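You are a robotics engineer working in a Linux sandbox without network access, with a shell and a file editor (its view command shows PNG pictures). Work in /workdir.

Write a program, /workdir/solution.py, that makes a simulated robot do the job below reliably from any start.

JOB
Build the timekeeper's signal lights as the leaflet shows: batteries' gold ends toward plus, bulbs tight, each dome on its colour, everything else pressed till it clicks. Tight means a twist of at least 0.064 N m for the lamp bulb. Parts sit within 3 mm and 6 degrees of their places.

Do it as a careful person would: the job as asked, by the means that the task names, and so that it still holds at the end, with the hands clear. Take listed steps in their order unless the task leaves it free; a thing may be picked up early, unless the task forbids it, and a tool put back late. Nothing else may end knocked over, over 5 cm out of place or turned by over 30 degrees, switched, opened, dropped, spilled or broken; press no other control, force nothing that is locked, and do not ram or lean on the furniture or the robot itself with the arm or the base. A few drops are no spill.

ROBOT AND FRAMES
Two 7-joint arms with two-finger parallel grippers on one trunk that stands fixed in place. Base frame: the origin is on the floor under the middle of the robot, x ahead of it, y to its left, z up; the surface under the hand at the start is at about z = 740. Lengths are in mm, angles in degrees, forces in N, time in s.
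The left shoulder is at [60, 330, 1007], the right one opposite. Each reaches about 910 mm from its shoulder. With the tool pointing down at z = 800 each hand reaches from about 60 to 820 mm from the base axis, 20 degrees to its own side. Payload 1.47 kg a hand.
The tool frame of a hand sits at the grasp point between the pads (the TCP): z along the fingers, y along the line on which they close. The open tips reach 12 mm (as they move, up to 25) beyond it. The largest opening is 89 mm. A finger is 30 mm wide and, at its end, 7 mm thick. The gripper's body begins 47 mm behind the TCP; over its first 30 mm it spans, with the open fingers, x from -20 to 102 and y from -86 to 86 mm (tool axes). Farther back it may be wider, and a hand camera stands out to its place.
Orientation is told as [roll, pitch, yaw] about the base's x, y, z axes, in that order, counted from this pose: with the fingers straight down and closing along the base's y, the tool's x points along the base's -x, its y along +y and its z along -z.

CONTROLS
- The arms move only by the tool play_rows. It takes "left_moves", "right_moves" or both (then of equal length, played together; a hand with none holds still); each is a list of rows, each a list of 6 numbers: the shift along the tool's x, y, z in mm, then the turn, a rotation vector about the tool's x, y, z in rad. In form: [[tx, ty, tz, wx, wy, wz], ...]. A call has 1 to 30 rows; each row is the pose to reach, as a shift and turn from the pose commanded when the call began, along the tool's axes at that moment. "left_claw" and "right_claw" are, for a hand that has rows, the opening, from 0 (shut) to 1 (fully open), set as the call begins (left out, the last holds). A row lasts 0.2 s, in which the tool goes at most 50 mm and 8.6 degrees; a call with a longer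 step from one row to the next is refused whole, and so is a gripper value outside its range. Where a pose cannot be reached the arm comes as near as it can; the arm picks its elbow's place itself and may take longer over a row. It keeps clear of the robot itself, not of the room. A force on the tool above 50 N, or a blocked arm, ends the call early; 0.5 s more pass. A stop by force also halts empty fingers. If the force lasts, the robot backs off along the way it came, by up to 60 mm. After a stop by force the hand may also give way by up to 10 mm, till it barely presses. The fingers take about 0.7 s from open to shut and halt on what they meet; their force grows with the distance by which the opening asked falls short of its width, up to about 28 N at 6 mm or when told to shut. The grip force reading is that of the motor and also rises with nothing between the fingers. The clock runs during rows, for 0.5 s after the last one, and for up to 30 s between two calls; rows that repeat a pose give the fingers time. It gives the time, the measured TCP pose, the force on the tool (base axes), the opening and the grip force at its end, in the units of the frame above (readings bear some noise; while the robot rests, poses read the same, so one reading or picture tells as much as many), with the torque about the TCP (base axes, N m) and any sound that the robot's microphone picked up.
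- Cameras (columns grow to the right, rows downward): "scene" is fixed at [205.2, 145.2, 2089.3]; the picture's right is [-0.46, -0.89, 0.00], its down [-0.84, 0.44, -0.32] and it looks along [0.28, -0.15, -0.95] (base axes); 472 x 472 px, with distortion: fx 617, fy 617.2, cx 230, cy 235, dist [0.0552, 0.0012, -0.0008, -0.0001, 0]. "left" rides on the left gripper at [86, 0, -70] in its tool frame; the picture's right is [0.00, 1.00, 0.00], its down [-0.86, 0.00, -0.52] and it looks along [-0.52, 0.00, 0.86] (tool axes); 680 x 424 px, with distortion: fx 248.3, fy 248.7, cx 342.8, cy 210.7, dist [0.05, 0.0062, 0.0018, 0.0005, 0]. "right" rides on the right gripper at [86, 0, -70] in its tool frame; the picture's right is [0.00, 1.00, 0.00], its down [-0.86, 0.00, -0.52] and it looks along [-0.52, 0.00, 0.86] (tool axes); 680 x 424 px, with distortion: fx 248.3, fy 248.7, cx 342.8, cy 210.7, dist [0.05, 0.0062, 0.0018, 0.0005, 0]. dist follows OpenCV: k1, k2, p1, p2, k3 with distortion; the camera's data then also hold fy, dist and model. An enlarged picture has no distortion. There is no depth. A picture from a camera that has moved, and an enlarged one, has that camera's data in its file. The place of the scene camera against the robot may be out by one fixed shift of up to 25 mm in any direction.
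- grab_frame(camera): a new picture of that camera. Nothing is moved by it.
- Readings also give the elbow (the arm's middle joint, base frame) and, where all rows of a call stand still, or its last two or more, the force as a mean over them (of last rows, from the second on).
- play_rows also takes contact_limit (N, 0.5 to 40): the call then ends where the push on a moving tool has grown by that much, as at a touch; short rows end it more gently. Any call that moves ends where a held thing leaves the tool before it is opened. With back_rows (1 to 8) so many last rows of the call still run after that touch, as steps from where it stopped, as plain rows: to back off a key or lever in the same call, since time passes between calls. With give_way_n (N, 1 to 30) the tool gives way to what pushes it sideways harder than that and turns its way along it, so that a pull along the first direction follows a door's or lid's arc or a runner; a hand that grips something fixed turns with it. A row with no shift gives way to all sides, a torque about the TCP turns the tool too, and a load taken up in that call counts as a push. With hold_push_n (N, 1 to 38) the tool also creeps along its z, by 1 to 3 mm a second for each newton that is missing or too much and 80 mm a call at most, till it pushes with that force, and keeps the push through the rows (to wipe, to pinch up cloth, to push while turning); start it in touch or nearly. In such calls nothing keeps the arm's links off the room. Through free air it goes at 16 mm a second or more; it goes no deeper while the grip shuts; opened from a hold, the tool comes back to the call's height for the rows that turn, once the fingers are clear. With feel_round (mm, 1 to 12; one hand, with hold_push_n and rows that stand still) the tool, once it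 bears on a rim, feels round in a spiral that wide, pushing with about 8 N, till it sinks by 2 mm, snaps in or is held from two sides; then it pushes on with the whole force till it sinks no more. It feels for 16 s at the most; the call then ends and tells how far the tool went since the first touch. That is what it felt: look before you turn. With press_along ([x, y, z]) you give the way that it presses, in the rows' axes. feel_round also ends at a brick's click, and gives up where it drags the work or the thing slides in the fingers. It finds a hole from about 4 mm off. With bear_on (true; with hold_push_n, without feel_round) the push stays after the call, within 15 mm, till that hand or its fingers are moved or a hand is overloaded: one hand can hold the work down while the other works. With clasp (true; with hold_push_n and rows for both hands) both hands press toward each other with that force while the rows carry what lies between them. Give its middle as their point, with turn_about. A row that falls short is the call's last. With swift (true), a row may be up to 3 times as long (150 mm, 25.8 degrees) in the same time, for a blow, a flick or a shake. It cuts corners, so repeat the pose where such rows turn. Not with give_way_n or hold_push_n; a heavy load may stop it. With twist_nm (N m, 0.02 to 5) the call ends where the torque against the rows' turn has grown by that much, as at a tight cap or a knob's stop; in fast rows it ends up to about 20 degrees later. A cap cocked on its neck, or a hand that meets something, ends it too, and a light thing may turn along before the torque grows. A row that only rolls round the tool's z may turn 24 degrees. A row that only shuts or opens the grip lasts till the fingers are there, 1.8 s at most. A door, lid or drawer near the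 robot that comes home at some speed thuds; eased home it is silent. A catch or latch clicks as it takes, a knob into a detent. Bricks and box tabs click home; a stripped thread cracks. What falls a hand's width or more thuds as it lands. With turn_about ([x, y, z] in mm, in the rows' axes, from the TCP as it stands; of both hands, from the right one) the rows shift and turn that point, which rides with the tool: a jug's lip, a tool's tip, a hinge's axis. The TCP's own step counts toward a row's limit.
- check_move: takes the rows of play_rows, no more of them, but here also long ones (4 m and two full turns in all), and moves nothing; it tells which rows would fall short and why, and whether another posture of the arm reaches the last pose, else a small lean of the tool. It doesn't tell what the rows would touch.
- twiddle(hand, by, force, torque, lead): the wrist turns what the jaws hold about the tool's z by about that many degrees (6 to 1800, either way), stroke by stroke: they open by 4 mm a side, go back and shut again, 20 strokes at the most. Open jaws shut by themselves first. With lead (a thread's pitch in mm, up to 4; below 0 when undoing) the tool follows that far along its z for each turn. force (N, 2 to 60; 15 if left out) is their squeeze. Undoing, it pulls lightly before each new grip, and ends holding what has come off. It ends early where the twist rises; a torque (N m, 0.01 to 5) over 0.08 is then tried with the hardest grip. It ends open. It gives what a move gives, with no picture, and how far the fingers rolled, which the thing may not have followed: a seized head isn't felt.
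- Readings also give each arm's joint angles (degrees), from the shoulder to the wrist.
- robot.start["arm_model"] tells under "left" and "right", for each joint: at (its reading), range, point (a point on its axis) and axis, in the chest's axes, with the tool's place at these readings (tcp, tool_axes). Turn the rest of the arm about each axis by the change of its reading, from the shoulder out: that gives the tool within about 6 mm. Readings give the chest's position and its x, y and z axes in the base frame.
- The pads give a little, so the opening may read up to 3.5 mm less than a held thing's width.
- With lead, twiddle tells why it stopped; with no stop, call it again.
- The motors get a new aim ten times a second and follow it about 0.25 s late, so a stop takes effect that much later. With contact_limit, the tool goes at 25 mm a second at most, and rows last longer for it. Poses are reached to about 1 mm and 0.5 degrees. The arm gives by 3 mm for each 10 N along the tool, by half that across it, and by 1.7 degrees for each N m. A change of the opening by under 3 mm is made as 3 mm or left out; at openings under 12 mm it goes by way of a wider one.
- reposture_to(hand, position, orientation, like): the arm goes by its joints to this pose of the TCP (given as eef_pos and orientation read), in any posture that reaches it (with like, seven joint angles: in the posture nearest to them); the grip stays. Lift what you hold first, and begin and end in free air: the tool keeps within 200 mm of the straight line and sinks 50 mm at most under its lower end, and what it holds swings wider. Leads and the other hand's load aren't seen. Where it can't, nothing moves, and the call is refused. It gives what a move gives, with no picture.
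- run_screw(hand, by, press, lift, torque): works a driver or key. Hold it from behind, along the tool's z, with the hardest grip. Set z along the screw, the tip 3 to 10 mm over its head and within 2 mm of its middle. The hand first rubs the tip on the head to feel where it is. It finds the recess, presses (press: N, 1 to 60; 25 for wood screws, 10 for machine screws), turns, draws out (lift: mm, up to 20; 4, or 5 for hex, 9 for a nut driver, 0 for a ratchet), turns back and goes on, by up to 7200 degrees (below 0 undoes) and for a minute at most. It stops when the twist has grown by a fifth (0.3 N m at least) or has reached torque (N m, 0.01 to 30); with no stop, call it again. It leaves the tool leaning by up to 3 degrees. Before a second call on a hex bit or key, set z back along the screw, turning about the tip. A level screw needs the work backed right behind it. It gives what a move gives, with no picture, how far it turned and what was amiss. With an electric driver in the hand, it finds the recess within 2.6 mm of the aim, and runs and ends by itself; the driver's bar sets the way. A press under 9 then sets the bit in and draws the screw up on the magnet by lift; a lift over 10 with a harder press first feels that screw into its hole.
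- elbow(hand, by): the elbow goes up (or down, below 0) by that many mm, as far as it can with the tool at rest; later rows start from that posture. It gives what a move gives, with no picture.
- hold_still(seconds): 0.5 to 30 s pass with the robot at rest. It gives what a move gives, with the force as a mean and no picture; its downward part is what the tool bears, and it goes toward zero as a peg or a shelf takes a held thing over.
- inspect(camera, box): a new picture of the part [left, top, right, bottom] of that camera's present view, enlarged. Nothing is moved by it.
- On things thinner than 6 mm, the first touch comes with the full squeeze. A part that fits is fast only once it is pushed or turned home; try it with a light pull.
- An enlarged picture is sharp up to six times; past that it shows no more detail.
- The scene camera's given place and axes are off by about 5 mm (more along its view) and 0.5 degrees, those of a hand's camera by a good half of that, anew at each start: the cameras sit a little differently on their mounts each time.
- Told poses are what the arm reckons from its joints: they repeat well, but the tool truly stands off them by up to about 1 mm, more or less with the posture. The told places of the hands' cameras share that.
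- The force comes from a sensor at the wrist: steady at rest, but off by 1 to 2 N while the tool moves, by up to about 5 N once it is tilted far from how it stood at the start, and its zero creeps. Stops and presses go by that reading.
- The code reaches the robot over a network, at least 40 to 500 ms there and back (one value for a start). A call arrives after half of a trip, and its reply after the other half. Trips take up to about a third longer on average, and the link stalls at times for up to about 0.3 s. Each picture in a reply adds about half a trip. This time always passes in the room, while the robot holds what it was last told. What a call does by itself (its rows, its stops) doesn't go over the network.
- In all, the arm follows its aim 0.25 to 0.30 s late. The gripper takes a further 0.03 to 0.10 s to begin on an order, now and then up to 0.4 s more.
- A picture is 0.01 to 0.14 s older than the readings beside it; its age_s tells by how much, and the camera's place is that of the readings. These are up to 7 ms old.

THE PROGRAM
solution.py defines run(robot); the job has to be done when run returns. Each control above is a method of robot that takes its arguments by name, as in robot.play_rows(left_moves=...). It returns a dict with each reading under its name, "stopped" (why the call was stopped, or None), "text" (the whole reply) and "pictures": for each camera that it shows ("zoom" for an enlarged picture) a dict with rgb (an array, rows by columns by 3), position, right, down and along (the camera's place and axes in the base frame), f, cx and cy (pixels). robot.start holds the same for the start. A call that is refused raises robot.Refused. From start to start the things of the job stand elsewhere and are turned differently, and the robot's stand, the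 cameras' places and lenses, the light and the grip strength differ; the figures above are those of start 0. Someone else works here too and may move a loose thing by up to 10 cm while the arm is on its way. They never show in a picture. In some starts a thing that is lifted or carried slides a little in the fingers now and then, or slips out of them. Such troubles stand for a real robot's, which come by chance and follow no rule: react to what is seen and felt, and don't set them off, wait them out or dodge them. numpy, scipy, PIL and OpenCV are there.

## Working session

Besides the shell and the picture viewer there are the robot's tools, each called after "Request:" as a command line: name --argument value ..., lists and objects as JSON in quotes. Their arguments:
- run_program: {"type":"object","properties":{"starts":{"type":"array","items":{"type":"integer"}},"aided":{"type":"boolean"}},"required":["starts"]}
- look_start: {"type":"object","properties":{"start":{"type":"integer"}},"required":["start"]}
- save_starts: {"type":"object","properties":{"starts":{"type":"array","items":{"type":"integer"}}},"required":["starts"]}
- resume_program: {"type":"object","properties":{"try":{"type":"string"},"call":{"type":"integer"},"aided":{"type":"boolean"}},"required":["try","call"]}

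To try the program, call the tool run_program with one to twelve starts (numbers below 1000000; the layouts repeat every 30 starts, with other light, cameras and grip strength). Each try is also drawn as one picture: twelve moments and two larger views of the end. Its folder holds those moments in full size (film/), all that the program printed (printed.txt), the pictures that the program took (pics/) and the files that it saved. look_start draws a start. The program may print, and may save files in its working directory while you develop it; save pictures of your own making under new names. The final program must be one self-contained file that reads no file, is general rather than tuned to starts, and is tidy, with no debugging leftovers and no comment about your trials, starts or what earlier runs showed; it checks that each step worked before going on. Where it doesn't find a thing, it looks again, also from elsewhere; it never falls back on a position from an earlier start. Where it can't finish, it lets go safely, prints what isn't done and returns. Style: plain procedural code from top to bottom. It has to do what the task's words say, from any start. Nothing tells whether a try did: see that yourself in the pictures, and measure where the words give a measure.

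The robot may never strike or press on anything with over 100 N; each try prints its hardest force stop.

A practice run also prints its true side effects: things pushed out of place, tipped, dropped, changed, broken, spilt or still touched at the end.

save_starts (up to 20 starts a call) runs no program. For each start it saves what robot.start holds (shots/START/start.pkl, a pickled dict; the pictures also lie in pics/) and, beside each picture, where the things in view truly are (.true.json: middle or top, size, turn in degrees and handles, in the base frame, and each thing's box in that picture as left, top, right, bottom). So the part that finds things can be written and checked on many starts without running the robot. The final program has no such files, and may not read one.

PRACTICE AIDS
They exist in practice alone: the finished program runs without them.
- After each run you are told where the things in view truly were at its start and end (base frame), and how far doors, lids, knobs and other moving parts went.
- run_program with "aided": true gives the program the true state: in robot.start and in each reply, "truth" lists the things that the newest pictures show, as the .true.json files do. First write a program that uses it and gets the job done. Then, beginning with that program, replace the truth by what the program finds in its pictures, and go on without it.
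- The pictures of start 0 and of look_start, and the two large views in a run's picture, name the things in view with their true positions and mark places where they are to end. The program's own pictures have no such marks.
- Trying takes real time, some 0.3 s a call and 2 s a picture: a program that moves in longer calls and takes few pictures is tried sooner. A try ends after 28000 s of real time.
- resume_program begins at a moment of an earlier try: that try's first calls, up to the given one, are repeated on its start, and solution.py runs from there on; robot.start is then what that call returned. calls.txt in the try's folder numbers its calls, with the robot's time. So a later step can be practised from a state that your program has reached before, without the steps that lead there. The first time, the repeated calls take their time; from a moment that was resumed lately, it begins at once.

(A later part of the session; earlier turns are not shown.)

```bash
cd /workdir; cat src/10_core.py src/20_shapes.py src/30_motion.py
```

```text
"""Builds the timekeeper's signal lights in the order of the leaflet.

The hand cameras survey the table and are calibrated on the case's coloured rings. Each part is then
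found by fitting its outline, taken with a planned grip, checked in the hand and put in its seat.
Lengths are in mm, angles in degrees and forces in N.
"""
import itertools
import math

import cv2
import numpy as np
from scipy.optimize import least_squares
from scipy.spatial.transform import Rotation

HANDS = ("left", "right")
UP = np.array([0.0, 0.0, 1.0])
FINGERS_DOWN = np.diag([-1.0, 1.0, -1.0])
CAMERA_AT = np.array([86.0, 0.0, -70.0])
CAMERA_PITCH = 31.1
FULL_OPENING = 88.7
TABLE = 740.0
DECK = TABLE + 38.0
SIDE = {"left": 1, "right": -1}
PARKING = np.array([230.0, 620.0, 1030.0])

link = {}       # the robot
reading = {}    # its newest readings
aim = {}        # per hand, the pose last commanded
arm = {}        # per hand, the arm's joints with all angles at zero
mount = {}      # per hand, the correction of its camera's place
held = {}       # per hand, the part that it holds and that part's pose in the tool's frame
world = {"parts": [], "blocks": [], "case": None, "clicks": 0, "stale": False, "mishaps": []}


class Setback(Exception):
    """A step did not work out and may be tried again."""


# ---------------------------------------------------------------- geometry

def turn(axis, degrees):
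    return Rotation.from_rotvec(np.multiply.outer(np.radians(degrees), np.asarray(axis, float))).as_matrix()


def unit(v):
    return v / np.maximum(np.linalg.norm(v, axis=-1, keepdims=True), 1e-9)


def heading_of(v):
    return math.degrees(math.atan2(v[1], v[0]))


def angle_between(a, b):
    return np.degrees(np.arccos(np.clip(np.sum(unit(a) * unit(b), axis=-1), -1, 1)))


def rotation_between(A, B):
    return math.degrees(Rotation.from_matrix(A.T @ B).magnitude())


def tilted(heading, tilt):
    """Tool axes with the camera's side toward that heading and raised by that tilt."""
    return turn(UP, heading) @ turn([0, -1, 0], tilt) @ np.diag([1.0, -1.0, -1.0])


def compose(a, b):
    """Poses are pairs of a place and axes; b is given in the frame of a."""
    return a[0] + a[1] @ b[0], a[1] @ b[1]


def invert(a):
    return -a[1].T @ a[0], a[1].T


def place(pose, points):
    return pose[0] + np.asarray(points, float) @ pose[1].T


def raised(pose, height):
    return pose[0] + UP * height, pose[1]


# ---------------------------------------------------------------- kinematics

def read_arm(hand, start):
    model = start["arm_model"][hand]
    points, axes = np.array(model["point"], float), unit(np.array(model["axis"], float))
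    tcp, tool = np.array(model["tcp"], float), np.array(model["tool_axes"], float).T
    for j in range(7):
        back = turn(axes[j], -model["at"][j])
        points[j + 1:] = (points[j + 1:] - points[j]) @ back.T + points[j]
        axes[j + 1:] = axes[j + 1:] @ back.T
        tcp, tool = back @ (tcp - points[j]) + points[j], back @ tool
    chest = np.array(start["chest position"], float), np.array(start["chest axes"], float).T
    axes = axes @ chest[1].T
    low, high = np.array(model["range"], float).T + [[6], [-6]]
    low[3] = 26
    arm[hand] = dict(points=place(chest, points), axes=axes, tool=compose(chest, (tcp, tool)), low=low, high=high,
                     skew=np.array([np.cross(np.eye(3), a) for a in axes]))


def forward(hand, joints):
    """For rows of joint angles: the tool's places and axes, and the joints' places and axes."""
    model, angles = arm[hand], np.radians(joints)
    R, t = np.tile(np.eye(3), (len(angles), 1, 1)), np.zeros((len(angles), 3))
    points, axes = np.empty((2, len(angles), 7, 3))
    for j, skew in enumerate(model["skew"]):
        points[:, j], axes[:, j] = R @ model["points"][j] + t, R @ model["axes"][j]
        angle = angles[:, j, None, None]
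        R = R @ (np.eye(3) + np.sin(angle) * skew + (1 - np.cos(angle)) * (skew @ skew))
        t = points[:, j] - R @ model["points"][j]
    return R @ model["tool"][0] + t, R @ model["tool"][1], points, axes


def inverse(hand, p, R, like=None):
    """Joint angles for rows of tool poses, with the elbow up, and a cost that is infinite out of reach."""
    model = arm[hand]
    wrist = p - 200 * R[:, :, 2] - model["points"][0]
    joints = np.tile([0.0, 20, 0, 90, 0, 60, 0], (len(p), 1))
    joints[:, 0] = np.degrees(np.arctan2(wrist[:, 1], wrist[:, 0])) * model["axes"][0][2]
    if like is not None:
        joints[:, :6] = like[:6]
    for step in range(36):
        at, axes, points, spins = forward(hand, joints)
        error = np.hstack([(p - at) / 300, R[:, :, 2] - axes[:, :, 2]])
        J = np.concatenate([np.cross(spins, at[:, None] - points) / 300, np.cross(spins, axes[:, None, :, 2])], 2)
        J = J[:, :6].transpose(0, 2, 1)
        drift = -np.radians(joints[:, :6]) * [0, 0, 0.4, 0, 0.25, 0] * (step < 24 and like is None)
        damped = J @ J.transpose(0, 2, 1) + (2e-3 if step < 24 else 2e-4) * np.eye(6)
        rest = np.linalg.solve(damped, error[:, :, None] - J @ drift[:, :, None])
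        change = drift + (J.transpose(0, 2, 1) @ rest)[:, :, 0]
        change *= np.minimum(1, 0.35 / np.maximum(np.abs(change).max(1, keepdims=True), 1e-9))
        joints[:, :6] = np.clip(joints[:, :6] + np.degrees(change), model["low"][:6], model["high"][:6])
    at, axes, _, spins = forward(hand, joints)
    joints[:, 6] = np.degrees(np.arctan2(np.sum(np.cross(axes[:, :, 0], R[:, :, 0]) * spins[:, 6], 1),
                                         np.sum(axes[:, :, 0] * R[:, :, 0], 1)))
    miss = np.linalg.norm(p - at, axis=1) + 3 * angle_between(axes[:, :, 2], R[:, :, 2])
    size = np.abs(joints)
    cost = (np.maximum(45 - joints[:, 3], 0) * 0.6 + np.maximum(joints[:, 3] - 148, 0) * 1.5
            + np.maximum(size[:, 6] - 130, 0) * 0.4 + np.maximum(size[:, 4] - 45, 0) * 0.3 + size[:, 2] * 0.1)
    from_other = np.linalg.norm(p[:, :2] - PARKING[:2] * [1, -SIDE[hand]], axis=1)
    from_shoulder = np.linalg.norm(wrist + [0, 2 * model["points"][0][1], 0], axis=1)
    cost += np.maximum(500 - from_other, 0) * 0.1 + np.maximum(380 - from_shoulder, 0) * 0.1
    for other, (place_then, axes_then) in world["mishaps"]:
        alike = (np.linalg.norm(p - place_then, axis=1) < 130) & (np.sum(R * axes_then, (1, 2)) > 2.75)
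        cost += 10 * alike * (other == hand)
    usable = ((miss < 0.7) & (size[:, 6] < model["high"][6]) & (size[:, 4] < 110) & (joints[:, 3] < 166)
              & (from_other > 280) & (from_shoulder > 280))
    return joints, np.where(usable, cost, np.inf)


# ---------------------------------------------------------------- shapes and clearances

def lathe(*profile):
    """Points of a turned body from pairs of height and radius."""
    angles = np.radians(np.arange(0, 360, 7.5))
    return np.array([[r * math.cos(a), r * math.sin(a), z] for z, r in profile for a in angles])


def lattice(xs, ys, zs):
    return np.array([[x, y, z] for x in xs for y in ys for z in zs], float)


# Each kind of part, about its middle, with z toward its top (a battery's: toward its gold end):
# its body in convex pieces, half its size, the height at which it is gripped, how far past that the finger tips
# may reach (best first), how it can rest (a tilt, a roll and its middle's height; the usual way first)
# and the edge of the hollow in its underside, if that is what tells its ends apart.
KINDS = {
    "battery": dict(body=[lathe((-25, 12), (-24.2, 12.8), (22.6, 12.8), (23.4, 12))],
                    half=(12.8, 12.8, 25), grip=0, over=(8, 5.5, 3.5), rests=[(90, 0, 12.8), (0, 0, 25)]),
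    "cover": dict(body=[lattice((-61.1, 61.1), (-20.3, 20.3), (-16.4, 16.4))],
                  half=(61.3, 20.4, 16.4), grip=0, over=(6.5, 2, -3),
                  rests=[(0, 0, 16.4), (90, 0, 61.3), (90, 90, 20.4), (180, 0, 16.4)],
                  hollow=lattice((-58.6, 58.6), (-17.8, 17.8), [-16.4])),
    "cap": dict(body=[lathe((-9.7, 15.9), (6.2, 15.9), (9.7, 13))],
                half=(15.9, 15.9, 9.7), grip=0, over=(5, 2, -1),
                rests=[(0, 0, 9.7), (90, 0, 15.9), (180, 0, 9.7)], hollow=lathe((-8.7, 5.15))),
    "reflector": dict(body=[lathe((-8, 20.5), (8, 20.5))],
                      half=(20.5, 20.5, 8), grip=0, over=(-0.5, -2, 2),
                      rests=[(0, 0, 8), (90, 0, 20.5), (180, 0, 8)], hollow=lathe((-8, 11.5))),
    "bulb": dict(body=[lathe((25.8, 0), (25, 5.6), (22, 10.6), (18, 13.3), (13, 14.1), (8, 14.1), (2, 12.6), (-5, 8.2)),
                       lathe((-5, 8.2), (-11.2, 7.5)), lathe((-11.2, 5.6), (-23.2, 5.4), (-24.2, 3))],
                 half=(14.1, 14.1, 26), grip=11, over=(9, 6.5, 4.5), rests=[(76, 0, 11.6)]),
    "dome": dict(body=[lathe((-33.5, 26.8), (17.8, 26.7), (25, 23.7), (30, 17.4), (32.3, 11.3), (33.5, 0))],
                 half=(26.9, 26.9, 33.5), grip=0, over=(12, 8, 4), rests=[(90, 0, 26.8), (0, 0, 33.5)]),
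}

# Places on the case, in its own frame: the origin lies under its middle on the floor.
SOCKETS = {"green": (-82.0, 34.7), "amber": (0.0, 34.7), "red": (82.0, 34.7)}
CELLS = ((-77.2, -43.3), (-22.5, -43.3))
BAY = (-49.9, -43.3)
STEM = (74.3, -43.3)

# The leaflet's steps: each part's kind and colour, and where its middle sits in the end.
STEPS = ([("battery", "red and gold", (x, y, DECK + 15)) for x, y in CELLS]
         + [("cover", "white", (*BAY, DECK + 17)), ("cap", "white", (*STEM, DECK + 14))]
         + [("reflector", "metal", (x, y, DECK + 8)) for x, y in SOCKETS.values()]
         + [("bulb", "grey", (x, y, DECK + 31)) for x, y in SOCKETS.values()]
         + [("dome", colour, (x, y, DECK + 33.5)) for colour, (x, y) in SOCKETS.items()])


def block(pose, half, turned=False):
    """An obstacle: a box, or a cylinder about its z axis."""
    return pose[0], pose[1], np.array(half, float), turned


def part_blocks(part):
    pose, kind = part["pose"], part["kind"]
    if kind == "bulb":
        return [block((place(pose, [0, 0, 11]), pose[1]), (13.5, 13.5, 13.5), True),
                block((place(pose, [0, 0, -13]), pose[1]), (8, 8, 13), True)]
    return [block(pose, KINDS[kind]["half"], kind != "cover")]


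def case_blocks():
    def standing(x, y, half_x, half_y, top, turned=False):
        middle = place(world["case"], [x, y, (TABLE + top) / 2])
        return block((middle, world["case"][1]), (half_x, half_y, (top - TABLE) / 2), turned)

    blocks = [standing(0, 0, 130, 78, DECK), standing(*STEM, 5, 5, DECK + 16, True)]
    for x, y in SOCKETS.values():
        blocks += [standing(x, y, 10.3, 10.3, DECK + 20, True), standing(x, y, 23.5, 23.5, DECK + 5, True)]
    for x, y in CELLS:
        for end in (-1, 1):
            blocks += [standing(x + 21 * end, y, 3, 16.4, DECK + 12), standing(x + 27 * end, y, 1.5, 9, DECK + 19)]
    return blocks


def obstacles(without=None):
    """Everything known to stand on the table."""
    blocks = world["blocks"] + (case_blocks() if world["case"] else [])
    carried = [part for part, _ in held.values()]
    for part in world["parts"]:
        if part["pose"] is not None and not any(part is other for other in carried + [without]):
            blocks += part_blocks(part)
    return blocks


def distance_to(points, blocks, ground=TABLE):
    """How far each point is from the ground and the blocks; below zero within them."""
    gap = points[..., 2] - ground
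    flat = points.reshape(-1, 3)
    low, high = flat.min(0) - 40, flat.max(0) + 40
    for middle, axes, half, turned in blocks:
        extent = np.abs(axes) @ half
        if (middle + extent < low).any() or (middle - extent > high).any():
            continue
        x, y, z = np.moveaxis(np.abs((points - middle) @ axes), -1, 0)
        sides = [np.hypot(x, y) - half[0], z - half[2]] if turned else [x - half[0], y - half[1], z - half[2]]
        outside = np.sqrt(sum(np.maximum(side, 0) ** 2 for side in sides))
        gap = np.minimum(gap, outside + np.minimum(np.max(sides, 0), 0))
    return gap


def tip_length(opening):
    """How far the finger tips reach beyond the TCP."""
    return math.sqrt(55 ** 2 - (35.5 - (FULL_OPENING - opening) / 2) ** 2) - 30


def hand_pieces(opening):
    """The hand as convex pieces in the tool's frame: two pads, then the parts behind them."""
    tip, inner = tip_length(opening), opening / 2
    pads, links = [], []
    for side in (-1, 1):
        pads.append(np.vstack([lattice((-15, -7.5, 0, 7.5, 15), (inner, inner + 7), (tip, tip - 9, tip - 22, tip - 38)),
                               lattice((-7, 7), [inner + 12], (tip - 9, tip - 22))]) * [1, side, 1])
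        links.append(np.vstack([lattice((-14, 14), (inner - 2, inner + 14, inner + 27), (tip - 40, tip - 56)),
                                lattice((-10, 10), [inner + 42], (tip - 70, tip - 85)),
                                lattice((-14, 14), (12, 40), [-62])]) * [1, side, 1])
    body = np.vstack([lattice((-20, 0, 20), (-45, -22, 0, 22, 45), [-47]),
                      lattice((-30, 30), (-50, 0, 50), (-85, -120)), lattice((-48,), (-20, 0, 20), (-85, -125)),
                      lathe((-155, 42), (-200, 45), (-250, 60))[::6]])
    camera = lattice((70, 87, 104), (-14, 14), (-60, -78, -96))
    return pads + links + [body, camera]


def clearance(p, R, points, blocks):
    """For rows of tool poses, the least distance of points that ride with the tool from the blocks."""
    return distance_to(p[:, None] + points @ R.transpose(0, 2, 1), blocks).min(1)


def riding_points(hand):
    """Points all over a hand and what it holds."""
    points = hand_pieces(reading[hand + "_opening"])
    if hand in held:
        part, pose = held[hand]
        half = np.array(KINDS[part["kind"]]["half"])
        points.append(place(pose, lattice((-1, 0, 1), (-1, 0, 1), (-1, 0, 1)) * half))
    return np.vstack(points)


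# ---------------------------------------------------------------- moving

def call(control, **arguments):
    reply = getattr(link["robot"], control)(**arguments)
    reading.update({name: value for name, value in reply.items() if name.startswith(HANDS)})
    heard = str(reply.get("heard") or "")
    world["clicks"] += "snap" in heard or "click" in heard
    return reply


def tool_pose(hand):
    axes = Rotation.from_euler("xyz", reading[hand + "_orientation"], degrees=True).as_matrix() @ FINGERS_DOWN
    return np.array(reading[hand + "_eef_pos"], float), axes


def is_at(hand, pose, within=3.0):
    p, R = tool_pose(hand)
    return np.linalg.norm(p - pose[0]) < within and rotation_between(R, pose[1]) < within


def play(hand, poses, opening=None, **options):
    """Plays tool poses as rows and keeps track of the commanded pose. Tells why it stopped, or None."""
    back = invert(aim[hand])
    rows = [np.r_[p, Rotation.from_matrix(R).as_rotvec()].tolist() for p, R in (compose(back, x) for x in poses)]
    if opening is not None:
        options[hand + "_claw"] = float(np.clip(opening / FULL_OPENING, 0, 1))
    reply = call("play_rows", **{hand + "_moves": rows}, **options)
    aim[hand] = poses[-1]
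    if reply["stopped"] or "hold_push_n" in options or "out of reach" in reply["text"]:
        aim[hand] = tool_pose(hand)
    return reply["stopped"]


def move(hand, pose, step=40.0, rest=1, **options):
    """Moves the tool in a straight line."""
    p, R = aim[hand]
    spin = Rotation.from_matrix(R.T @ pose[1]).as_rotvec()
    count = math.ceil(max(min(np.linalg.norm(pose[0] - p) / step, 24), math.degrees(np.linalg.norm(spin)) / 7, 1))
    poses = [(p + (pose[0] - p) * s, R @ Rotation.from_rotvec(spin * s).as_matrix())
             for s in np.arange(1, count + 1) / count]
    return play(hand, poses + poses[-1:] * rest, **options)


def set_opening(hand, opening):
    if abs(opening - reading[hand + "_opening"]) > 2:
        play(hand, [aim[hand]] * 3, opening)


def reposture(hand, pose, joints):
    """Goes to a pose by the joints. Tells whether the robot found a way."""
    angles = Rotation.from_matrix(pose[1] @ FINGERS_DOWN).as_euler("xyz", degrees=True)
    try:
        reply = call("reposture_to", hand=hand, position=pose[0].tolist(), orientation=angles.tolist(),
                     like=joints.tolist())
    except link["robot"].Refused:
        return False
    aim[hand] = pose
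    if reply["stopped"] or not is_at(hand, pose, 10):
        aim[hand] = tool_pose(hand)
        raise Setback("the arm stopped on its way: %s" % reply["stopped"])
    return True


def route(hand, goal, goal_joints):
    """Three legs of joint angles (up, across, down), no higher than it takes to keep clear of what stands about."""
    ends = [tool_pose(hand), goal]
    blocks, points = obstacles(), riding_points(hand)
    best = -np.inf, None
    for height in (0, 860, 900, 950, 1000, 1050, 1100):
        stops = [np.array(reading[hand + "_joint angles"], float)] * 2 + [goal_joints] * 2
        for via, (p, R) in enumerate(ends, 1):
            if height > p[2]:
                inward = (arm[hand]["points"][0] - p) * [1, 1, 0]
                pull = np.clip(np.linalg.norm(inward) - 640, 0, 0.35 * (height - p[2]))
                above = p + UP * (height - p[2]) + unit(inward) * pull
                roll = stops[via][6]
                stops[via] = inverse(hand, above[None], R[None], stops[via])[0][0]
                stops[via][6] = np.clip(roll + (stops[via][6] - roll + 180) % 360 - 180, -172, 172)
        legs = [np.linspace(a, b, int(np.abs(b - a).max() * 2) + 1) for a, b in zip(stops, stops[1:])]
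        gaps = []
        for leg in legs:
            p, R, joints, _ = forward(hand, np.vstack([leg[::4], leg[-1]]))
            forearm = np.linspace(joints[:, 3], joints[:, 5], 5, axis=1)
            gaps.append(np.minimum(clearance(p, R, points, blocks), distance_to(forearm, blocks).min(1) - 60))
            if leg is legs[1]:
                over_table = clearance(p, R, points, [])
        spare = min(gaps[0].min() - min(gaps[0][0] - 3, 20), gaps[1].min() - 26, over_table.min() - 66,
                    gaps[2].min() - np.clip(gaps[2][-1] - 3, 0, 20))
        if spare > best[0] and min(gaps[1].min(), gaps[2].min(), gaps[0].min() - min(gaps[0][0] - 3, 0)) > 0:
            best = spare, legs
        if spare >= 0:
            break
    if best[1] is None:
        raise Setback("no free way leads there")
    return best[1]


def follow(hand, poses):
    """Plays a dense path of tool poses as rows."""
    rows = [aim[hand]]
    for pose, following in zip(poses, poses[1:]):
        if np.linalg.norm(following[0] - rows[-1][0]) > 25 or rotation_between(following[1], rows[-1][1]) > 7.5:
            rows.append(pose)
    if play(hand, rows[1:] + poses[-1:] * 2) or not is_at(hand, poses[-1], 10):
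        aim[hand] = tool_pose(hand)
        raise Setback("the arm fell short on its way")


def glide(hand, leg, end=None):
    """Goes along a path of joint angles: by the joints, in pieces if need be, or else by rows."""
    p, R, _, _ = forward(hand, leg)
    poses = list(zip(p, R))[:-1] + [end or (p[-1], R[-1])]
    off_line = np.linalg.norm(np.cross(p - p[0], unit(p[-1] - p[0])), axis=1).max()
    if off_line < 150 and p[:, 2].min() > min(p[0, 2], p[-1, 2]) - 35 and reposture(hand, poses[-1], leg[-1]):
        return
    if len(leg) < 60:
        follow(hand, poses)
    else:
        glide(hand, leg[:len(leg) // 2 + 1])
        glide(hand, leg[len(leg) // 2:], end)


def travel(hand, goal):
    """Takes the tool through free air to a pose, with the other arm out of the way."""
    if link["working"] not in (None, hand):
        park(link["working"])
    link.update(working=hand, goal=(hand, goal))
    joints, cost = inverse(hand, goal[0][None], goal[1][None])
    if not np.isfinite(cost[0]):
        raise Setback("a pose is out of reach")
    if not is_at(hand, aim[hand], 1.5):
        aim[hand] = tool_pose(hand)
    legs = [leg for leg in route(hand, goal, joints[0]) if len(leg) > 2]
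    for leg in legs:
        glide(hand, leg, goal if leg is legs[-1] else None)
    if aim[hand] is not goal or not is_at(hand, goal, 1.0):
        move(hand, goal)


def park(hand):
    link["working"] = hand
    travel(hand, (PARKING * [1, SIDE[hand], 1], tilted(60 * SIDE[hand], 0)))
    link["working"] = None
```

```bash
cd /workdir; cat src/80_plan.py
```

```text
# ---------------------------------------------------------------- planning grips

PITCHED = np.array([tilted(0, pitch) for pitch in range(-165, 181, 15)])
RELAY_COST = 45


def width_of(part):
    return 2 * KINDS[part["kind"]]["half"][1]


def grip_openings(part):
    """The opening on the part, and the one at which the fingers come and go."""
    return width_of(part), width_of(part) + 14


def rolls_of(part):
    """The turns about its own axis that leave a part looking the same."""
    return np.arange(0, 360, 180 if part["kind"] == "cover" else 15)


def ways_to_lay(part):
    return [rest for rest in KINDS[part["kind"]]["rests"][:1 if part["kind"] == "battery" else None] if not rest[1]]


def way_off(R):
    """For tool axes: the steepest way up that does not sweep the open fingers across what lies between them."""
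    return unit(UP - R[..., 1] * R[..., 2:, 1])


def room_for_hand(p, R, openings, blocks):
    """For rows of tool poses: the clearance beyond the least that the pads and the rest of the hand need."""
    spare = np.inf
    for opening in openings:
        pieces = hand_pieces(opening)
        spare = np.minimum(spare, clearance(p, R, np.vstack(pieces[:2]), blocks) - 2)
        spare = np.minimum(spare, clearance(p, R, np.vstack(pieces[2:]), blocks) - 7)
    return spare


def pose_costs(hand, p, R, spare):
    """What speaks against each tool pose: tight room, and a strained arm there or just above."""
    costs = np.where(spare >= 0, np.maximum(6 - spare, 0) * 2, np.inf)
    for height in (0, 60):
        rows = np.isfinite(costs)
        if rows.any():
            costs[rows] += inverse(hand, p[rows] + way_off(R[rows]) * height, R[rows])[1] / 2
    return costs


def grip_options(part, pose, lean_cost, hands=HANDS):
    """Tries every grip on a part that has this pose.

    A grip is a pitch of the tool against the part and a seat of the pads on it; a roll about the part's axis is free.
    Gives for each hand the least cost of each grip, and the tool's places and axes that have it.
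    """
    kind = KINDS[part["kind"]]
    seats = [(over, shift, 3 * rank + abs(shift) * 0.7) for rank, over in enumerate(kind["over"])
             for shift in ((0, -7, 7) if rank else (0,))]
    offsets = np.array([[shift, 0, tip_length(width_of(part)) - over] for over, shift, _ in seats])
    R = np.repeat((pose[1] @ turn(UP, rolls_of(part)) @ PITCHED[:, None])[:, None], len(seats), 1)
    p = place(pose, [0, 0, kind["grip"]]) - (R @ offsets[:, None, :, None])[..., 0]
    lean, bank = angle_between(R[..., 2], -UP), np.abs(angle_between(R[..., 1], UP) - 90)
    plain = lean * lean_cost + bank * 0.8 + np.array(seats)[:, 2:]
    rows = (lean < 66) & (bank < 33)
    spare = room_for_hand(p[rows], R[rows], grip_openings(part), obstacles(part))
    options = {}
    for hand in hands:
        costs = np.full(rows.shape, np.inf)
        costs[rows] = plain[rows] + pose_costs(hand, p[rows], R[rows], spare)
        best = (*np.indices(rows.shape[:2]), costs.argmin(2))
        options[hand] = costs[best].ravel(), p[best].reshape(-1, 3), R[best].reshape(-1, 3, 3)
    return options


def best_transfer(takes, gives):
    """The cheapest hand and grip for two sets of options: the cost, the hand, and the tool's two poses."""
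    plans = []
    for hand in gives:
        (take, *start), (give, *end) = takes[hand], gives[hand]
        grip = np.argmin(take + give)
        plans.append(dict(cost=take[grip] + give[grip], hand=hand, take=(start[0][grip], start[1][grip]),
                          give=(end[0][grip], end[1][grip])))
    return min(plans, key=lambda plan: plan["cost"])


def strains(spots):
    """For each hand, how far these places lie outside its easy reach."""
    return [np.maximum(np.abs(np.linalg.norm((spots - arm[hand]["points"][0])[..., :2], axis=-1) - 500) - 110, 0)
            for hand in HANDS]


def free_spots(part):
    """Bare places for putting a part down, within easy reach of both hands or of one."""
    bare = cv2.distanceTransform(world["bare"].astype(np.uint8), cv2.DIST_L2, 5)[::5, ::5] * 2
    spots = np.dstack([CHART[::5, ::5], np.full(bare.shape, TABLE + 15)])
    room = np.minimum(bare, distance_to(spots, obstacles(part), 0)) - max(KINDS[part["kind"]]["half"])
    strain = strains(spots)
    chosen = []
    for cost in (strain[0] + strain[1], strain[0], strain[1]):
        cost = cost * 0.3 + np.maximum(75 - room, 0) + 0.02 * np.linalg.norm(spots - part["pose"][0], axis=2)
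        cost[room < 12] = np.inf
        for spot in chosen:
            cost[np.linalg.norm(spots - spot, axis=2) < 100] = np.inf
        if np.isfinite(cost.min()):
            chosen.append(spots[np.unravel_index(cost.argmin(), cost.shape)])
    return chosen


def plan_relay(part, takes, gives):
    """Plans to lay a part down where and how it can best be taken to its seat."""
    best = dict(cost=np.inf)
    for spot, rest in itertools.product(free_spots(part), ways_to_lay(part)):
        for heading in headings_of(part["kind"], rest, 45):
            pose = resting(spot, heading, rest)
            there = grip_options(part, pose, 0.3)
            plan = best_transfer(takes, there)
            plan["cost"] += RELAY_COST + min(best_transfer(there, gives)["cost"], 400 + rest[0])
            if plan["cost"] < best["cost"]:
                best = dict(plan, goal=pose, to_seat=False)
    return best


def plan_transfer(part, seat, relays=None):
    """Plans a part's way to its seat, or failing that to a better place on the table."""
    takes, gives = grip_options(part, part["pose"], 0.3), grip_options(part, seat, 0.5)
    plan = dict(best_transfer(takes, gives), goal=seat, to_seat=True)
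    if distance_to(body_points(part["kind"], part["pose"]), obstacles(part), 0).min() < -3.5:
        plan["cost"] += 4 * RELAY_COST      # It must be propped up in a way that the picture did not tell.
    if relays is not None and plan["cost"] > (RELAY_COST + 45) * (1 + relays):
        plan = min(plan, plan_relay(part, takes, gives), key=lambda plan: plan["cost"])
    return plan


def plan_from_above(point, beyond, openings, part, most_lean, headings=range(0, 360, 15)):
    """A hand and a tool pose, as upright as the reach allows, with a point on a part that far beyond the TCP."""
    plans = []
    for hand in HANDS:
        outward = unit((point - arm[hand]["points"][0]) * [1, 1, 0])
        trials = list(itertools.product(np.linspace(0, most_lean, 6), headings))
        R = np.array([turn(np.cross(outward, UP), lean) @ tilted(heading, 0) for lean, heading in trials])
        p = point - R[:, :, 2] * beyond
        costs = pose_costs(hand, p, R, room_for_hand(p, R, openings, obstacles(part)))
        costs += np.array(trials)[:, 0] * 40 / most_lean + 8 * (hand != link["working"])
        costs += 0.03 * angle_between(R[:, :, 0], aim[hand][1][:, 0])
        plans.append((costs.min(), hand, (p[costs.argmin()], R[costs.argmin()])))
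    cost, hand, pose = min(plans, key=lambda plan: plan[:2])
    if not np.isfinite(cost):
        raise Setback("no hand can reach the %s from above" % part["kind"])
    return hand, pose


def seat_pose(kind, spot):
    """Where a part sits in the end; a battery has its gold end toward the plus signs."""
    return compose(world["case"], (np.array(spot, float), turn([0, 1, 0], 90 if kind == "battery" else 0)))
```

```bash
cd /workdir; cat src/90_job.py
```

```text
# ---------------------------------------------------------------- keeping track of things

SORTS = list(dict.fromkeys(step[:2] for step in STEPS))
HOVER = {"battery": 32, "cover": 42, "cap": 26, "reflector": 32, "bulb": 32, "dome": 70}


def set_case(pose):
    world["case"] = np.r_[pose[0][:2], 0], turn(UP, heading_of(pose[1][:, 0]))
    for part in world["parts"]:
        if part["seat"]:
            part["pose"] = seat_pose(part["kind"], part["seat"])


def loose_parts(kind, colour):
    return [part for part in world["parts"] if (part["kind"], part["colour"]) == (kind, colour) and not part["seat"]]


def chart_table(views):
    """Notes the loose parts and the obstacles that these pictures show."""
    world["parts"] = [part for part in world["parts"] if part["seat"]]
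    for level in (TABLE, DECK):
        missing = [step[:2] for step in STEPS]
        for part in world["parts"]:
            missing.remove((part["kind"], part["colour"]))
        sorts = list(dict.fromkeys(missing))
        for part in agreed([part for view in views for part in sight(view, sorts, level)]):
            apart = all(np.linalg.norm(other["pose"][0] - part["pose"][0]) > 15 for other in world["parts"])
            if (part["kind"], part["colour"]) in missing and apart:
                missing.remove((part["kind"], part["colour"]))
                world["parts"].append(dict(part, seat=None))
    find_obstacles(views)


def survey(shift=0.0):
    """Pictures of the whole table from above."""
    views, axes = [], tilted(0, 16)
    for hand, side in (("right", -1), ("left", 1)):
        for x in (420, 590, 760):
            travel(hand, (np.array([x - shift / 2, (230 - shift) * side, 1160]) - axes @ CAMERA_AT, axes))
            views.append(enlarged(hand, [124, 0, 560, 272]))
    return views


def ring_views(hand):
    """Pictures of the rings with the hand turned three ways."""
    rings = place(world["case"], [[x, y, DECK] for x, y in SOCKETS.values()])
    outward, views = unit((rings[1] - arm[hand]["points"][0]) * [1, 1, 0]), []
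    for side, distance, slants in ((-80, 190, (-12, 0)), (0, 260, (0, 12, 24)), (80, 190, (-12, 0))):
        headings = heading_of(outward) + side + np.array([-20, 0, 20])
        for nearer in (0, 60, 120):
            try:
                go_to_view(rings[1] - outward * nearer, [hand], distance, headings, slants)
            except Setback:
                continue
            views.append(picture_of(hand, rings, 40))
            break
    return views


def get_bearings():
    """Finds the case, calibrates the cameras on it and charts the table."""
    for hand in HANDS[::-1]:
        park(hand)
    views = []
    for shift in (0, 110, -90):
        views += survey(shift)
        world["case"] = find_case(views)
        if world["case"]:
            break
    else:
        raise Setback("the case is nowhere to be seen")
    chart_table(views)
    calibrate(ring_views("left") + ring_views("right"))
    chart_table([corrected(view, mount[view["hand"]]) for view in views])


def chart_again(shift):
    views = survey(shift)
    update_case(views)
    chart_table(views)
    world["stale"] = False


def mask_known_parts(view):
    """Marks as hidden what the seated and the held parts cover in a picture."""
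    in_sight = [(part["pose"], part) for part in world["parts"] if part["seat"]]
    in_sight += [(compose(view["tool"], pose), part) for part, pose in held.values()]
    for pose, part in in_sight:
        cover = cv2.dilate(silhouette(view, pose, KINDS[part["kind"]]["body"]), np.ones((5, 5)))
        view["unhidden"] = unhidden(view) * (1 - cover)


def update_case(views):
    """Fits the case to its rings; searches the pictures for it if they are not where they were. Tells how it went."""
    for view in views:
        mask_known_parts(view)
    pose, on_edge, seen = fit_outline(views, world["case"], RINGS, "ring", (5, 5, 0.5, 0.001, 0.001, 0.7), (5, 3, 2, 1.2))
    if on_edge < 0.6 or seen * len(views) < 0.12:
        rough = find_case(views)
        pose, on_edge, seen = fit_case(views, rough, (7, 4, 2.5, 1.5, 1.2)) if rough else (None, 0, 0)
        if on_edge < 0.6 or seen * len(views) < 0.4:
            return False
    set_case(pose)
    return True


def look_at_case(hand):
    rings = place(world["case"], [[x, y, DECK] for x, y in SOCKETS.values()])
    return update_case([picture_of(hand, rings, 40)])


def fit_loose(views, part, pose, reaches):
    """Fits a loose part as it rests or, if that is clearly better, as propped up by what is beside it."""
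    fit = fit_part(views, part, pose, (3, 3, 0.3, 0.3, 0.3, 4), reaches=reaches)
    if is_beside_something(part["kind"], pose):
        propped = fit_part(views, part, pose, (3, 3, 4, 6, 6, 4), reaches=reaches)
        if propped[1] > fit[1] + 0.1 and body_points(part["kind"], propped[0])[:, 2].min() > TABLE - 2:
            return propped
    return fit


def find_again(view, part):
    """The pose of a loose part in a close picture; None if it does not show there."""
    mask_known_parts(view)
    kind, before = part["kind"], part["pose"]
    levels = (TABLE, DECK) if is_over_case(before[0], 60) else (TABLE,)
    found = [seen for level in levels for seen in sight(view, [(kind, part["colour"])], level)
             if all(other is part or np.linalg.norm(other["pose"][0] - seen["pose"][0]) > 15 for other in world["parts"])]
    pose, on_edge, in_view = fit_loose([view], part, before, (6, 4, 2.5, 1.5, 1.2))
    if part["score"] > 0.5 and on_edge * in_view > 0.65:
        found.append(dict(pose=pose, score=0.6 * on_edge * in_view))
    if not found:
        return None
    pose = max(found, key=lambda seen: seen["score"] - np.linalg.norm(seen["pose"][0] - before[0]) / 150)["pose"]
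    if "hollow" in KINDS[kind] and pose[1][:, 2] @ before[1][:, 2] < -0.7:
        pose = end_for_end(pose)
    return end_for_end(pose) if is_reversed(view, kind, pose) else pose


def locate(part):
    """Takes a close look at a loose part from above or, if it does not show, from aslant. Gives the picture."""
    misses = 0
    for _ in range(5):
        before = part["pose"]
        hand = go_to_view(before[0], HANDS, 200 + 60 * misses, slants=SLANTS[misses * 3:], part=part)
        view = picture_of(hand, before[0], 55 + 70 * misses + max(KINDS[part["kind"]]["half"]))
        part["pose"] = find_again(view, part) or before
        if part["pose"] is before:
            misses += 1
            if misses > 1:
                break
        elif np.linalg.norm(part["pose"][0] - before[0]) < 30 and abs(part["pose"][1][:, 2] @ before[1][:, 2]) > 0.7:
            part["pose"] = fit_loose([view], part, part["pose"], (3, 2, 1.2))[0]
            return view
    world["stale"] = True
    raise Setback("the %s is not where it was" % part["kind"])


# ---------------------------------------------------------------- taking and placing

def is_gripping(hand, part):
    return -5 < reading[hand + "_opening"] - width_of(part) < 8


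def check_grip(hand):
    if not is_gripping(hand, held[hand][0]):
        raise Setback("the %s has slipped out" % held[hand][0]["kind"])


def part_picture(hand, part, pose, margin=14):
    corners = lattice((-1, 1), (-1, 1), (-1, 1)) * KINDS[part["kind"]]["half"]
    return picture_of(hand, place(pose, corners), margin)


def take(part, plan, top_view):
    """Takes a part up with the planned grip, after a last look at it between the open fingers."""
    hand, (p, R) = plan["hand"], plan["take"]
    grip = compose(invert(part["pose"]), (p, R))
    set_opening(hand, grip_openings(part)[1] + 6)
    travel(hand, (p + way_off(R) * 50, R))
    views = [top_view, part_picture(hand, part, part["pose"])]
    pose, _, _ = fit_loose(views, part, part["pose"], (6, 4, 2.5))
    pose, on_edge, _ = fit_part(views[1:], part, pose, (2, 2, 0.3, 0.3, 0.3, 2), reaches=(4, 2.5, 1.5, 1.2))
    if on_edge < 0.4:
        raise Setback("the %s is not between the fingers" % part["kind"])
    part["pose"] = pose
    if is_reversed(views[1], part["kind"], pose):
        part["pose"] = end_for_end(pose)
        raise Setback("the %s lies the other way round" % part["kind"])
    p, R = compose(pose, grip)
    move(hand, (p + way_off(R) * 40, R), opening=grip_openings(part)[1], rest=2)
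    stopped = move(hand, (p, R), step=4, contact_limit=6)
    if stopped and not is_at(hand, (p, R), 2.5):
        world["stale"] = True
        raise Setback("the fingers met something beside the %s" % part["kind"])
    play(hand, [aim[hand]] * 4, 0)
    if not is_gripping(hand, part):
        raise Setback("the fingers did not close on the %s" % part["kind"])
    pose_in_hand = compose(invert(tool_pose(hand)), pose)
    pose_in_hand[0][1] = 0
    held[hand] = part, pose_in_hand
    move(hand, raised(aim[hand], 50), step=12)
    check_grip(hand)


def fit_in_hand(view, part, pose):
    """A held part's pose and score, trying places farther down and other pitches in case it has slid."""
    view["unhidden"] = cv2.erode(np.ones(view["rgb"].shape[:2], np.float32), np.ones((7, 7)), borderValue=0)
    view["any_edge"] = 0.12
    axes, pose = view["tool"][1], compose(view["tool"], pose)
    down = unit(-axes[2] * [1, 0, 1] + [0, 0, 0.3])
    best = -1, None
    for drop, pitch in ((0, 0), (4, 0), (8, 0), (13, 0), (-4, 0), (0, -10), (0, 10), (0, -22), (0, 22), (6, -12), (6, 12)):
        doubt = (0.04 + 0.004 * abs(drop)) * (drop != 0) + (0.12 + 0.002 * abs(pitch)) * (pitch != 0)
        freedom = (2, 1, 2, 0.7, 4, 0.7) if pitch else (1.2, 1, 1.2, 0.7, 1, 0.7)
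        start = nudged(pose, np.r_[down * drop, 0, pitch, 0], axes)
        found, on_edge, _ = fit_part([view], part, start, freedom, reaches=(3.5, 2.5, 1.5, 1.2), axes=axes)
        best = max(best, (on_edge - doubt, found), key=lambda fit: fit[0])
    return best[1], best[0]


def look_in_hand(hand):
    """Measures how the held part sits between the fingers."""
    check_grip(hand)
    part, pose = held[hand]
    view = part_picture(hand, part, compose(tool_pose(hand), pose))
    found, score = fit_in_hand(view, part, pose)
    if score < 0.3:
        raise Setback("the %s does not show clearly in the hand" % part["kind"])
    if is_reversed(view, part["kind"], found):
        found = end_for_end(found)
    held[hand] = part, compose(invert(view["tool"]), found)


def tool_for(hand, goal, axes):
    """The tool pose, nearest to these axes, that puts the held part at its goal."""
    part, pose = held[hand]
    carried = axes @ pose[1]
    if part["kind"] == "cover":
        wanted = goal[1] @ turn(UP, 0 if carried[:, 0] @ goal[1][:, 0] > 0 else 180)
    else:
        wanted = Rotation.align_vectors([goal[1][:, 2]], [carried[:, 2]])[0].as_matrix() @ carried
    return compose((goal[0], wanted), invert(pose))


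def let_go(hand):
    """Opens the fingers and draws them off upward."""
    part, pose = held.pop(hand)
    part["pose"] = compose(tool_pose(hand), pose)
    play(hand, [raised(aim[hand], 0.3)] * 4, grip_openings(part)[1])
    p, R = aim[hand]
    move(hand, (p + way_off(R) * 45, R), step=10)


def lay_down(hand, goal, axes):
    part = held[hand][0]
    travel(hand, raised(tool_for(hand, goal, axes), 40))
    look_in_hand(hand)
    move(hand, raised(tool_for(hand, goal, axes), 10), step=10)
    move(hand, raised(tool_for(hand, goal, axes), -4), step=1.2, contact_limit=4)
    let_go(hand)
    part["pose"] = goal


def height_over(hand, goal):
    return (compose(tool_pose(hand), held[hand][1])[0] - goal[0])[2]


def downward(hand):
    return (aim[hand][1].T @ -UP).tolist()


def ease_off(hand):
    """Lets the tool give way till it hardly presses."""
    play(hand, [aim[hand]] * 8, hold_push_n=1.5, give_way_n=2, press_along=downward(hand))


def make_sure_of_case(hand):
    """Finds the case from where the hand is or, if its rings are hidden there, from a better place."""
    if look_at_case(hand):
        return
    back = aim[hand]
    if not look_at_case(go_to_view(place(world["case"], [*SOCKETS["amber"], DECK]), [hand], 240)):
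        world["stale"] = True
        raise Setback("the case's rings are not where they were")
    travel(hand, back)


def line_up(hand, spot, axes):
    """Brings the held part over its seat, by pictures of both. Gives the tool's pose with the part seated."""
    kind = held[hand][0]["kind"]
    for find_case_with in (make_sure_of_case, look_at_case):
        find_case_with(hand)
        look_in_hand(hand)
        p, R = tool_for(hand, seat_pose(kind, spot), axes)
        if (room_for_hand(p[None] + UP, R[None], grip_openings(held[hand][0])[:1], obstacles())[0] < -2.5
                or rotation_between(R, axes) > 45):
            raise Setback("the %s sits too badly in the fingers" % kind)
        if np.linalg.norm((p - aim[hand][0])[:2]) > 15 or rotation_between(R, aim[hand][1]) > 10:
            travel(hand, raised((p, R), HOVER[kind] + 45))
        move(hand, raised((p, R), HOVER[kind]), step=10, rest=2)
    return p, R


def set_in_seat(hand, spot, axes):
    """Lowers the held part into its seat and lets go once it bears there."""
    part = held[hand][0]
    kind = part["kind"]
    rests_at = {"battery": 9.5, "bulb": 9}.get(kind, 3.5)
    travel(hand, raised(tool_for(hand, seat_pose(kind, spot), axes), HOVER[kind] + 45))
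    for _ in range(2):
        seated = line_up(hand, spot, axes)
        goal = seat_pose(kind, spot)
        bears = move(hand, raised(seated, -6), step=(HOVER[kind] + 6) / 24, contact_limit=5)
        check_grip(hand)
        if height_over(hand, goal) > rests_at:
            play(hand, [aim[hand]] * 5, hold_push_n=12, feel_round=4, press_along=downward(hand))
        if np.linalg.norm(reading[hand + "_ft_force"]) > 4.5:
            ease_off(hand)
        check_grip(hand)
        if bears and height_over(hand, goal) <= rests_at:
            let_go(hand)
            part.update(seat=spot, pose=goal)
            return
        move(hand, raised(aim[hand], HOVER[kind] + 20 - height_over(hand, goal)), step=10)
    raise Setback("the %s does not go into its seat" % kind)


def drag_clear(part):
    """Drags a part that cannot be gripped toward more room, with the shut finger tips on its top."""
    body = body_points(part["kind"], part["pose"])
    top = body[body[:, 2] > body[:, 2].max() - 0.6].mean(0)
    ways = turn(UP, np.arange(0, 360, 15))[:, :, 0]
    merit = sum(np.minimum(distance_to(body + ways[:, None] * far, obstacles(part), 0).min(1), 25) for far in (10, 20, 30))
    merit -= 0.25 * np.ptp(body @ ways.T, axis=0) + 0.6 * np.min(strains(top + ways * 30), 0)
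    way = ways[merit.argmax()]
    hand, pose = plan_from_above(top, tip_length(0), [0], part, 45, heading_of(way) + np.array([0, 180, 30, -30, 150, 210]))
    set_opening(hand, 0)
    travel(hand, raised(pose, 40))
    move(hand, raised(pose, 15), step=10)
    move(hand, raised(pose, -6), step=2, contact_limit=3)
    p, R = aim[hand]
    stroke = np.linspace(0, 25 + 0.8 * (top[2] - TABLE), 20)
    play(hand, [(p + way * far, R) for far in stroke], hold_push_n=4, press_along=downward(hand))
    move(hand, raised(aim[hand], 45), step=5)
    set_opening(hand, 60)
    part["pose"] = part["pose"][0] + way * 28, part["pose"][1]


def bring(kind, colour, spot):
    """Takes a loose part of that kind to its seat, by way of the table if it needs another grip."""
    parts = loose_parts(kind, colour)
    if not parts:
        world["stale"] = True
        raise Setback("no loose %s is to be seen" % kind)
    part = parts[0]
    if len(parts) > 1:
        part = min(parts, key=lambda part: plan_transfer(part, seat_pose(kind, spot))["cost"])
    for relays in range(4):
        top_view = locate(part)
        plan = plan_transfer(part, seat_pose(kind, spot), relays)
        if not np.isfinite(plan["cost"]):
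            drag_clear(part)
            continue
        take(part, plan, top_view)
        if plan["to_seat"]:
            set_in_seat(plan["hand"], spot, plan["give"][1])
            return part
        lay_down(plan["hand"], plan["goal"], plan["give"][1])
    raise Setback("no grip takes the %s to its seat" % kind)


# ---------------------------------------------------------------- fastening

def shows_in_seat(hand, part):
    look_at_case(hand)
    seat = part["pose"]
    view = part_picture(hand, part, seat)
    if part["kind"] == "dome":
        ring = silhouette(view, seat, [lathe((-33.5, 34))])
        view["unhidden"] = unhidden(view) * (1 - ring)
    pose, on_edge, _ = fit_part([view], part, raised(seat, 2), (3, 3, 2, 2, 2, 2))
    off = pose[0] - seat[0]
    return (on_edge > 0.48 and np.linalg.norm(off[:2]) < 4.5 and off[2] < 11
            and angle_between(pose[1][:, 2], seat[1][:, 2]) < 14)


def check_in_seat(hand, part):
    """Looks whether a part stands in its seat, and once more from elsewhere before it counts as loose again."""
    if shows_in_seat(hand, part):
        return
    if not shows_in_seat(go_to_view(part["pose"][0], part=part), part):
        part["seat"], world["stale"] = None, True
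    raise Setback("the %s did not show in its seat" % part["kind"])


def press_home(part):
    """Presses on a part's top with the shut finger tips, till it clicks."""
    height = KINDS[part["kind"]]["half"][1 if part["kind"] == "battery" else 2]
    hand, pose = plan_from_above(raised(part["pose"], height)[0], tip_length(0), [0], part, 16)
    set_opening(hand, 70)
    travel(hand, raised(pose, 50))
    check_in_seat(hand, part)
    pose = raised(part["pose"], height)[0] - pose[1][:, 2] * tip_length(0), pose[1]
    move(hand, raised(pose, 16), opening=0, step=8, rest=3)
    move(hand, raised(pose, -3), step=1.6, contact_limit=5)
    for force in (15, 27, 38, 38):
        if not world["clicks"]:
            play(hand, [aim[hand]] * 9, hold_push_n=force, give_way_n=2, press_along=downward(hand))
    ease_off(hand)
    move(hand, raised(aim[hand], 40), step=10)
    aim[hand] = tool_pose(hand)
    if not world["clicks"]:
        raise Setback("the %s did not click" % part["kind"])


def holds_twist(hand):
    """Grips the bulb and turns it on slowly. Tells whether the twist rose well past what counts as tight."""
    p, R = aim[hand]
    play(hand, [(p, R)] * 4, 0)
    stopped = play(hand, [(p, R @ turn(UP, angle)) for angle in np.arange(0.5, 12.1, 0.5)], twist_nm=0.09)
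    gripped = 24 < reading[hand + "_opening"] < 31
    play(hand, [aim[hand]] * 4, 42)
    return bool(stopped) and gripped


def screw_tight(part):
    """Grips the standing bulb from above and turns it till the twist is well past what counts as tight."""
    height = KINDS["bulb"]["grip"] + 13
    hand, pose = plan_from_above(raised(part["pose"], height)[0], 0, (28, 42), part, 4)
    set_opening(hand, 60)
    travel(hand, raised(pose, 50))
    check_in_seat(hand, part)
    pose = raised(part["pose"], height)[0], pose[1]
    move(hand, raised(pose, 30), opening=40, step=10, rest=2)
    if move(hand, pose, step=4, contact_limit=6):
        raise Setback("the fingers met something beside the bulb")
    tight = False
    for _ in range(3):
        if not tight:
            reply = call("twiddle", hand=hand, by=900, force=15, torque=0.08, lead=2.5)
            aim[hand] = tool_pose(hand)
            tight = "torque asked" in str(reply["stopped"]) and holds_twist(hand)
    move(hand, raised(aim[hand], 45), step=10)
    if not tight:
        raise Setback("the bulb did not come tight")


def recover():
    """After a setback: puts down what is still held and lifts the hand clear."""
    hand = link["working"]
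    if hand is None:
        return
    aim[hand] = tool_pose(hand)
    if hand in held and not is_gripping(hand, held[hand][0]):
        del held[hand]
        world["stale"] = True
    if hand not in held and reading[hand + "_finger_force"] > 5 and reading[hand + "_opening"] > 5:
        set_opening(hand, min(reading[hand + "_opening"] + 12, FULL_OPENING))
    move(hand, raised(aim[hand], max(10, 900 - aim[hand][0][2])), step=12)
    if hand in held:
        put_aside(hand)


def put_aside(hand):
    """Lays the held part on a free place of the table, as near to a way that it rests as the grip allows."""
    part, pose = held[hand]
    goals = [resting(spot, heading, rest) for spot in free_spots(part) for rest in ways_to_lay(part)
             for heading in range(0, 360, 45)]
    tools = [compose((goal[0], goal[1] @ turn(UP, roll)), invert(pose)) for goal in goals for roll in rolls_of(part)]
    p, R = (np.array(x) for x in zip(*tools))
    drop = np.maximum(1 - room_for_hand(p, R, grip_openings(part), []), 0)
    p += UP * drop[:, None]
    lean = angle_between(R[:, :, 2], -UP)
    spare = np.where(lean < 80, room_for_hand(p, R, grip_openings(part), obstacles()), -1)
    costs = pose_costs(hand, p, R, spare) + 0.4 * lean + 40 * np.abs(R[:, 2, 1]) + 4 * drop
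    best = costs.argmin()
    if not np.isfinite(costs[best]):
        raise Setback("there is no place to lay the %s down" % part["kind"])
    travel(hand, raised((p[best], R[best]), 40))
    move(hand, raised(aim[hand], -55), step=2.3, contact_limit=4)
    let_go(hand)
    part["pose"] = goals[best // len(rolls_of(part))]


def carry_out(kind, colour, spot):
    """One step of the leaflet, tried again after setbacks."""
    world["mishaps"] = []
    for attempt in range(10):
        try:
            if attempt:
                recover()
            if world["stale"]:
                chart_again((0, 110, -90)[attempt // 2 % 3])
            part = next((part for part in world["parts"] if part["seat"] == spot), None)
            if part is None:
                world["clicks"] = 0
                part = bring(kind, colour, spot)
            if kind == "bulb":
                screw_tight(part)
            elif kind == "reflector":
                check_in_seat(link["working"], part)
            else:
                press_home(part)
            return
        except (Setback, link["robot"].Refused) as trouble:
            print("Setback:", trouble)
            world["mishaps"].append(link["goal"])
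    raise Setback("the %s could not be fitted" % kind)


def run(robot):
    begin(robot)
    left_to_do = list(STEPS)
    try:
        get_bearings()
        while left_to_do:
            carry_out(*left_to_do[0])
            del left_to_do[0]
    except (Setback, robot.Refused) as trouble:
        print("Stopped:", trouble)
        print("Not done:", ", ".join(step[0] for step in left_to_do))
    try:
        recover()
        if link["working"]:
            park(link["working"])
    except (Setback, robot.Refused) as trouble:
        print("The hand could not be parked:", trouble)
```

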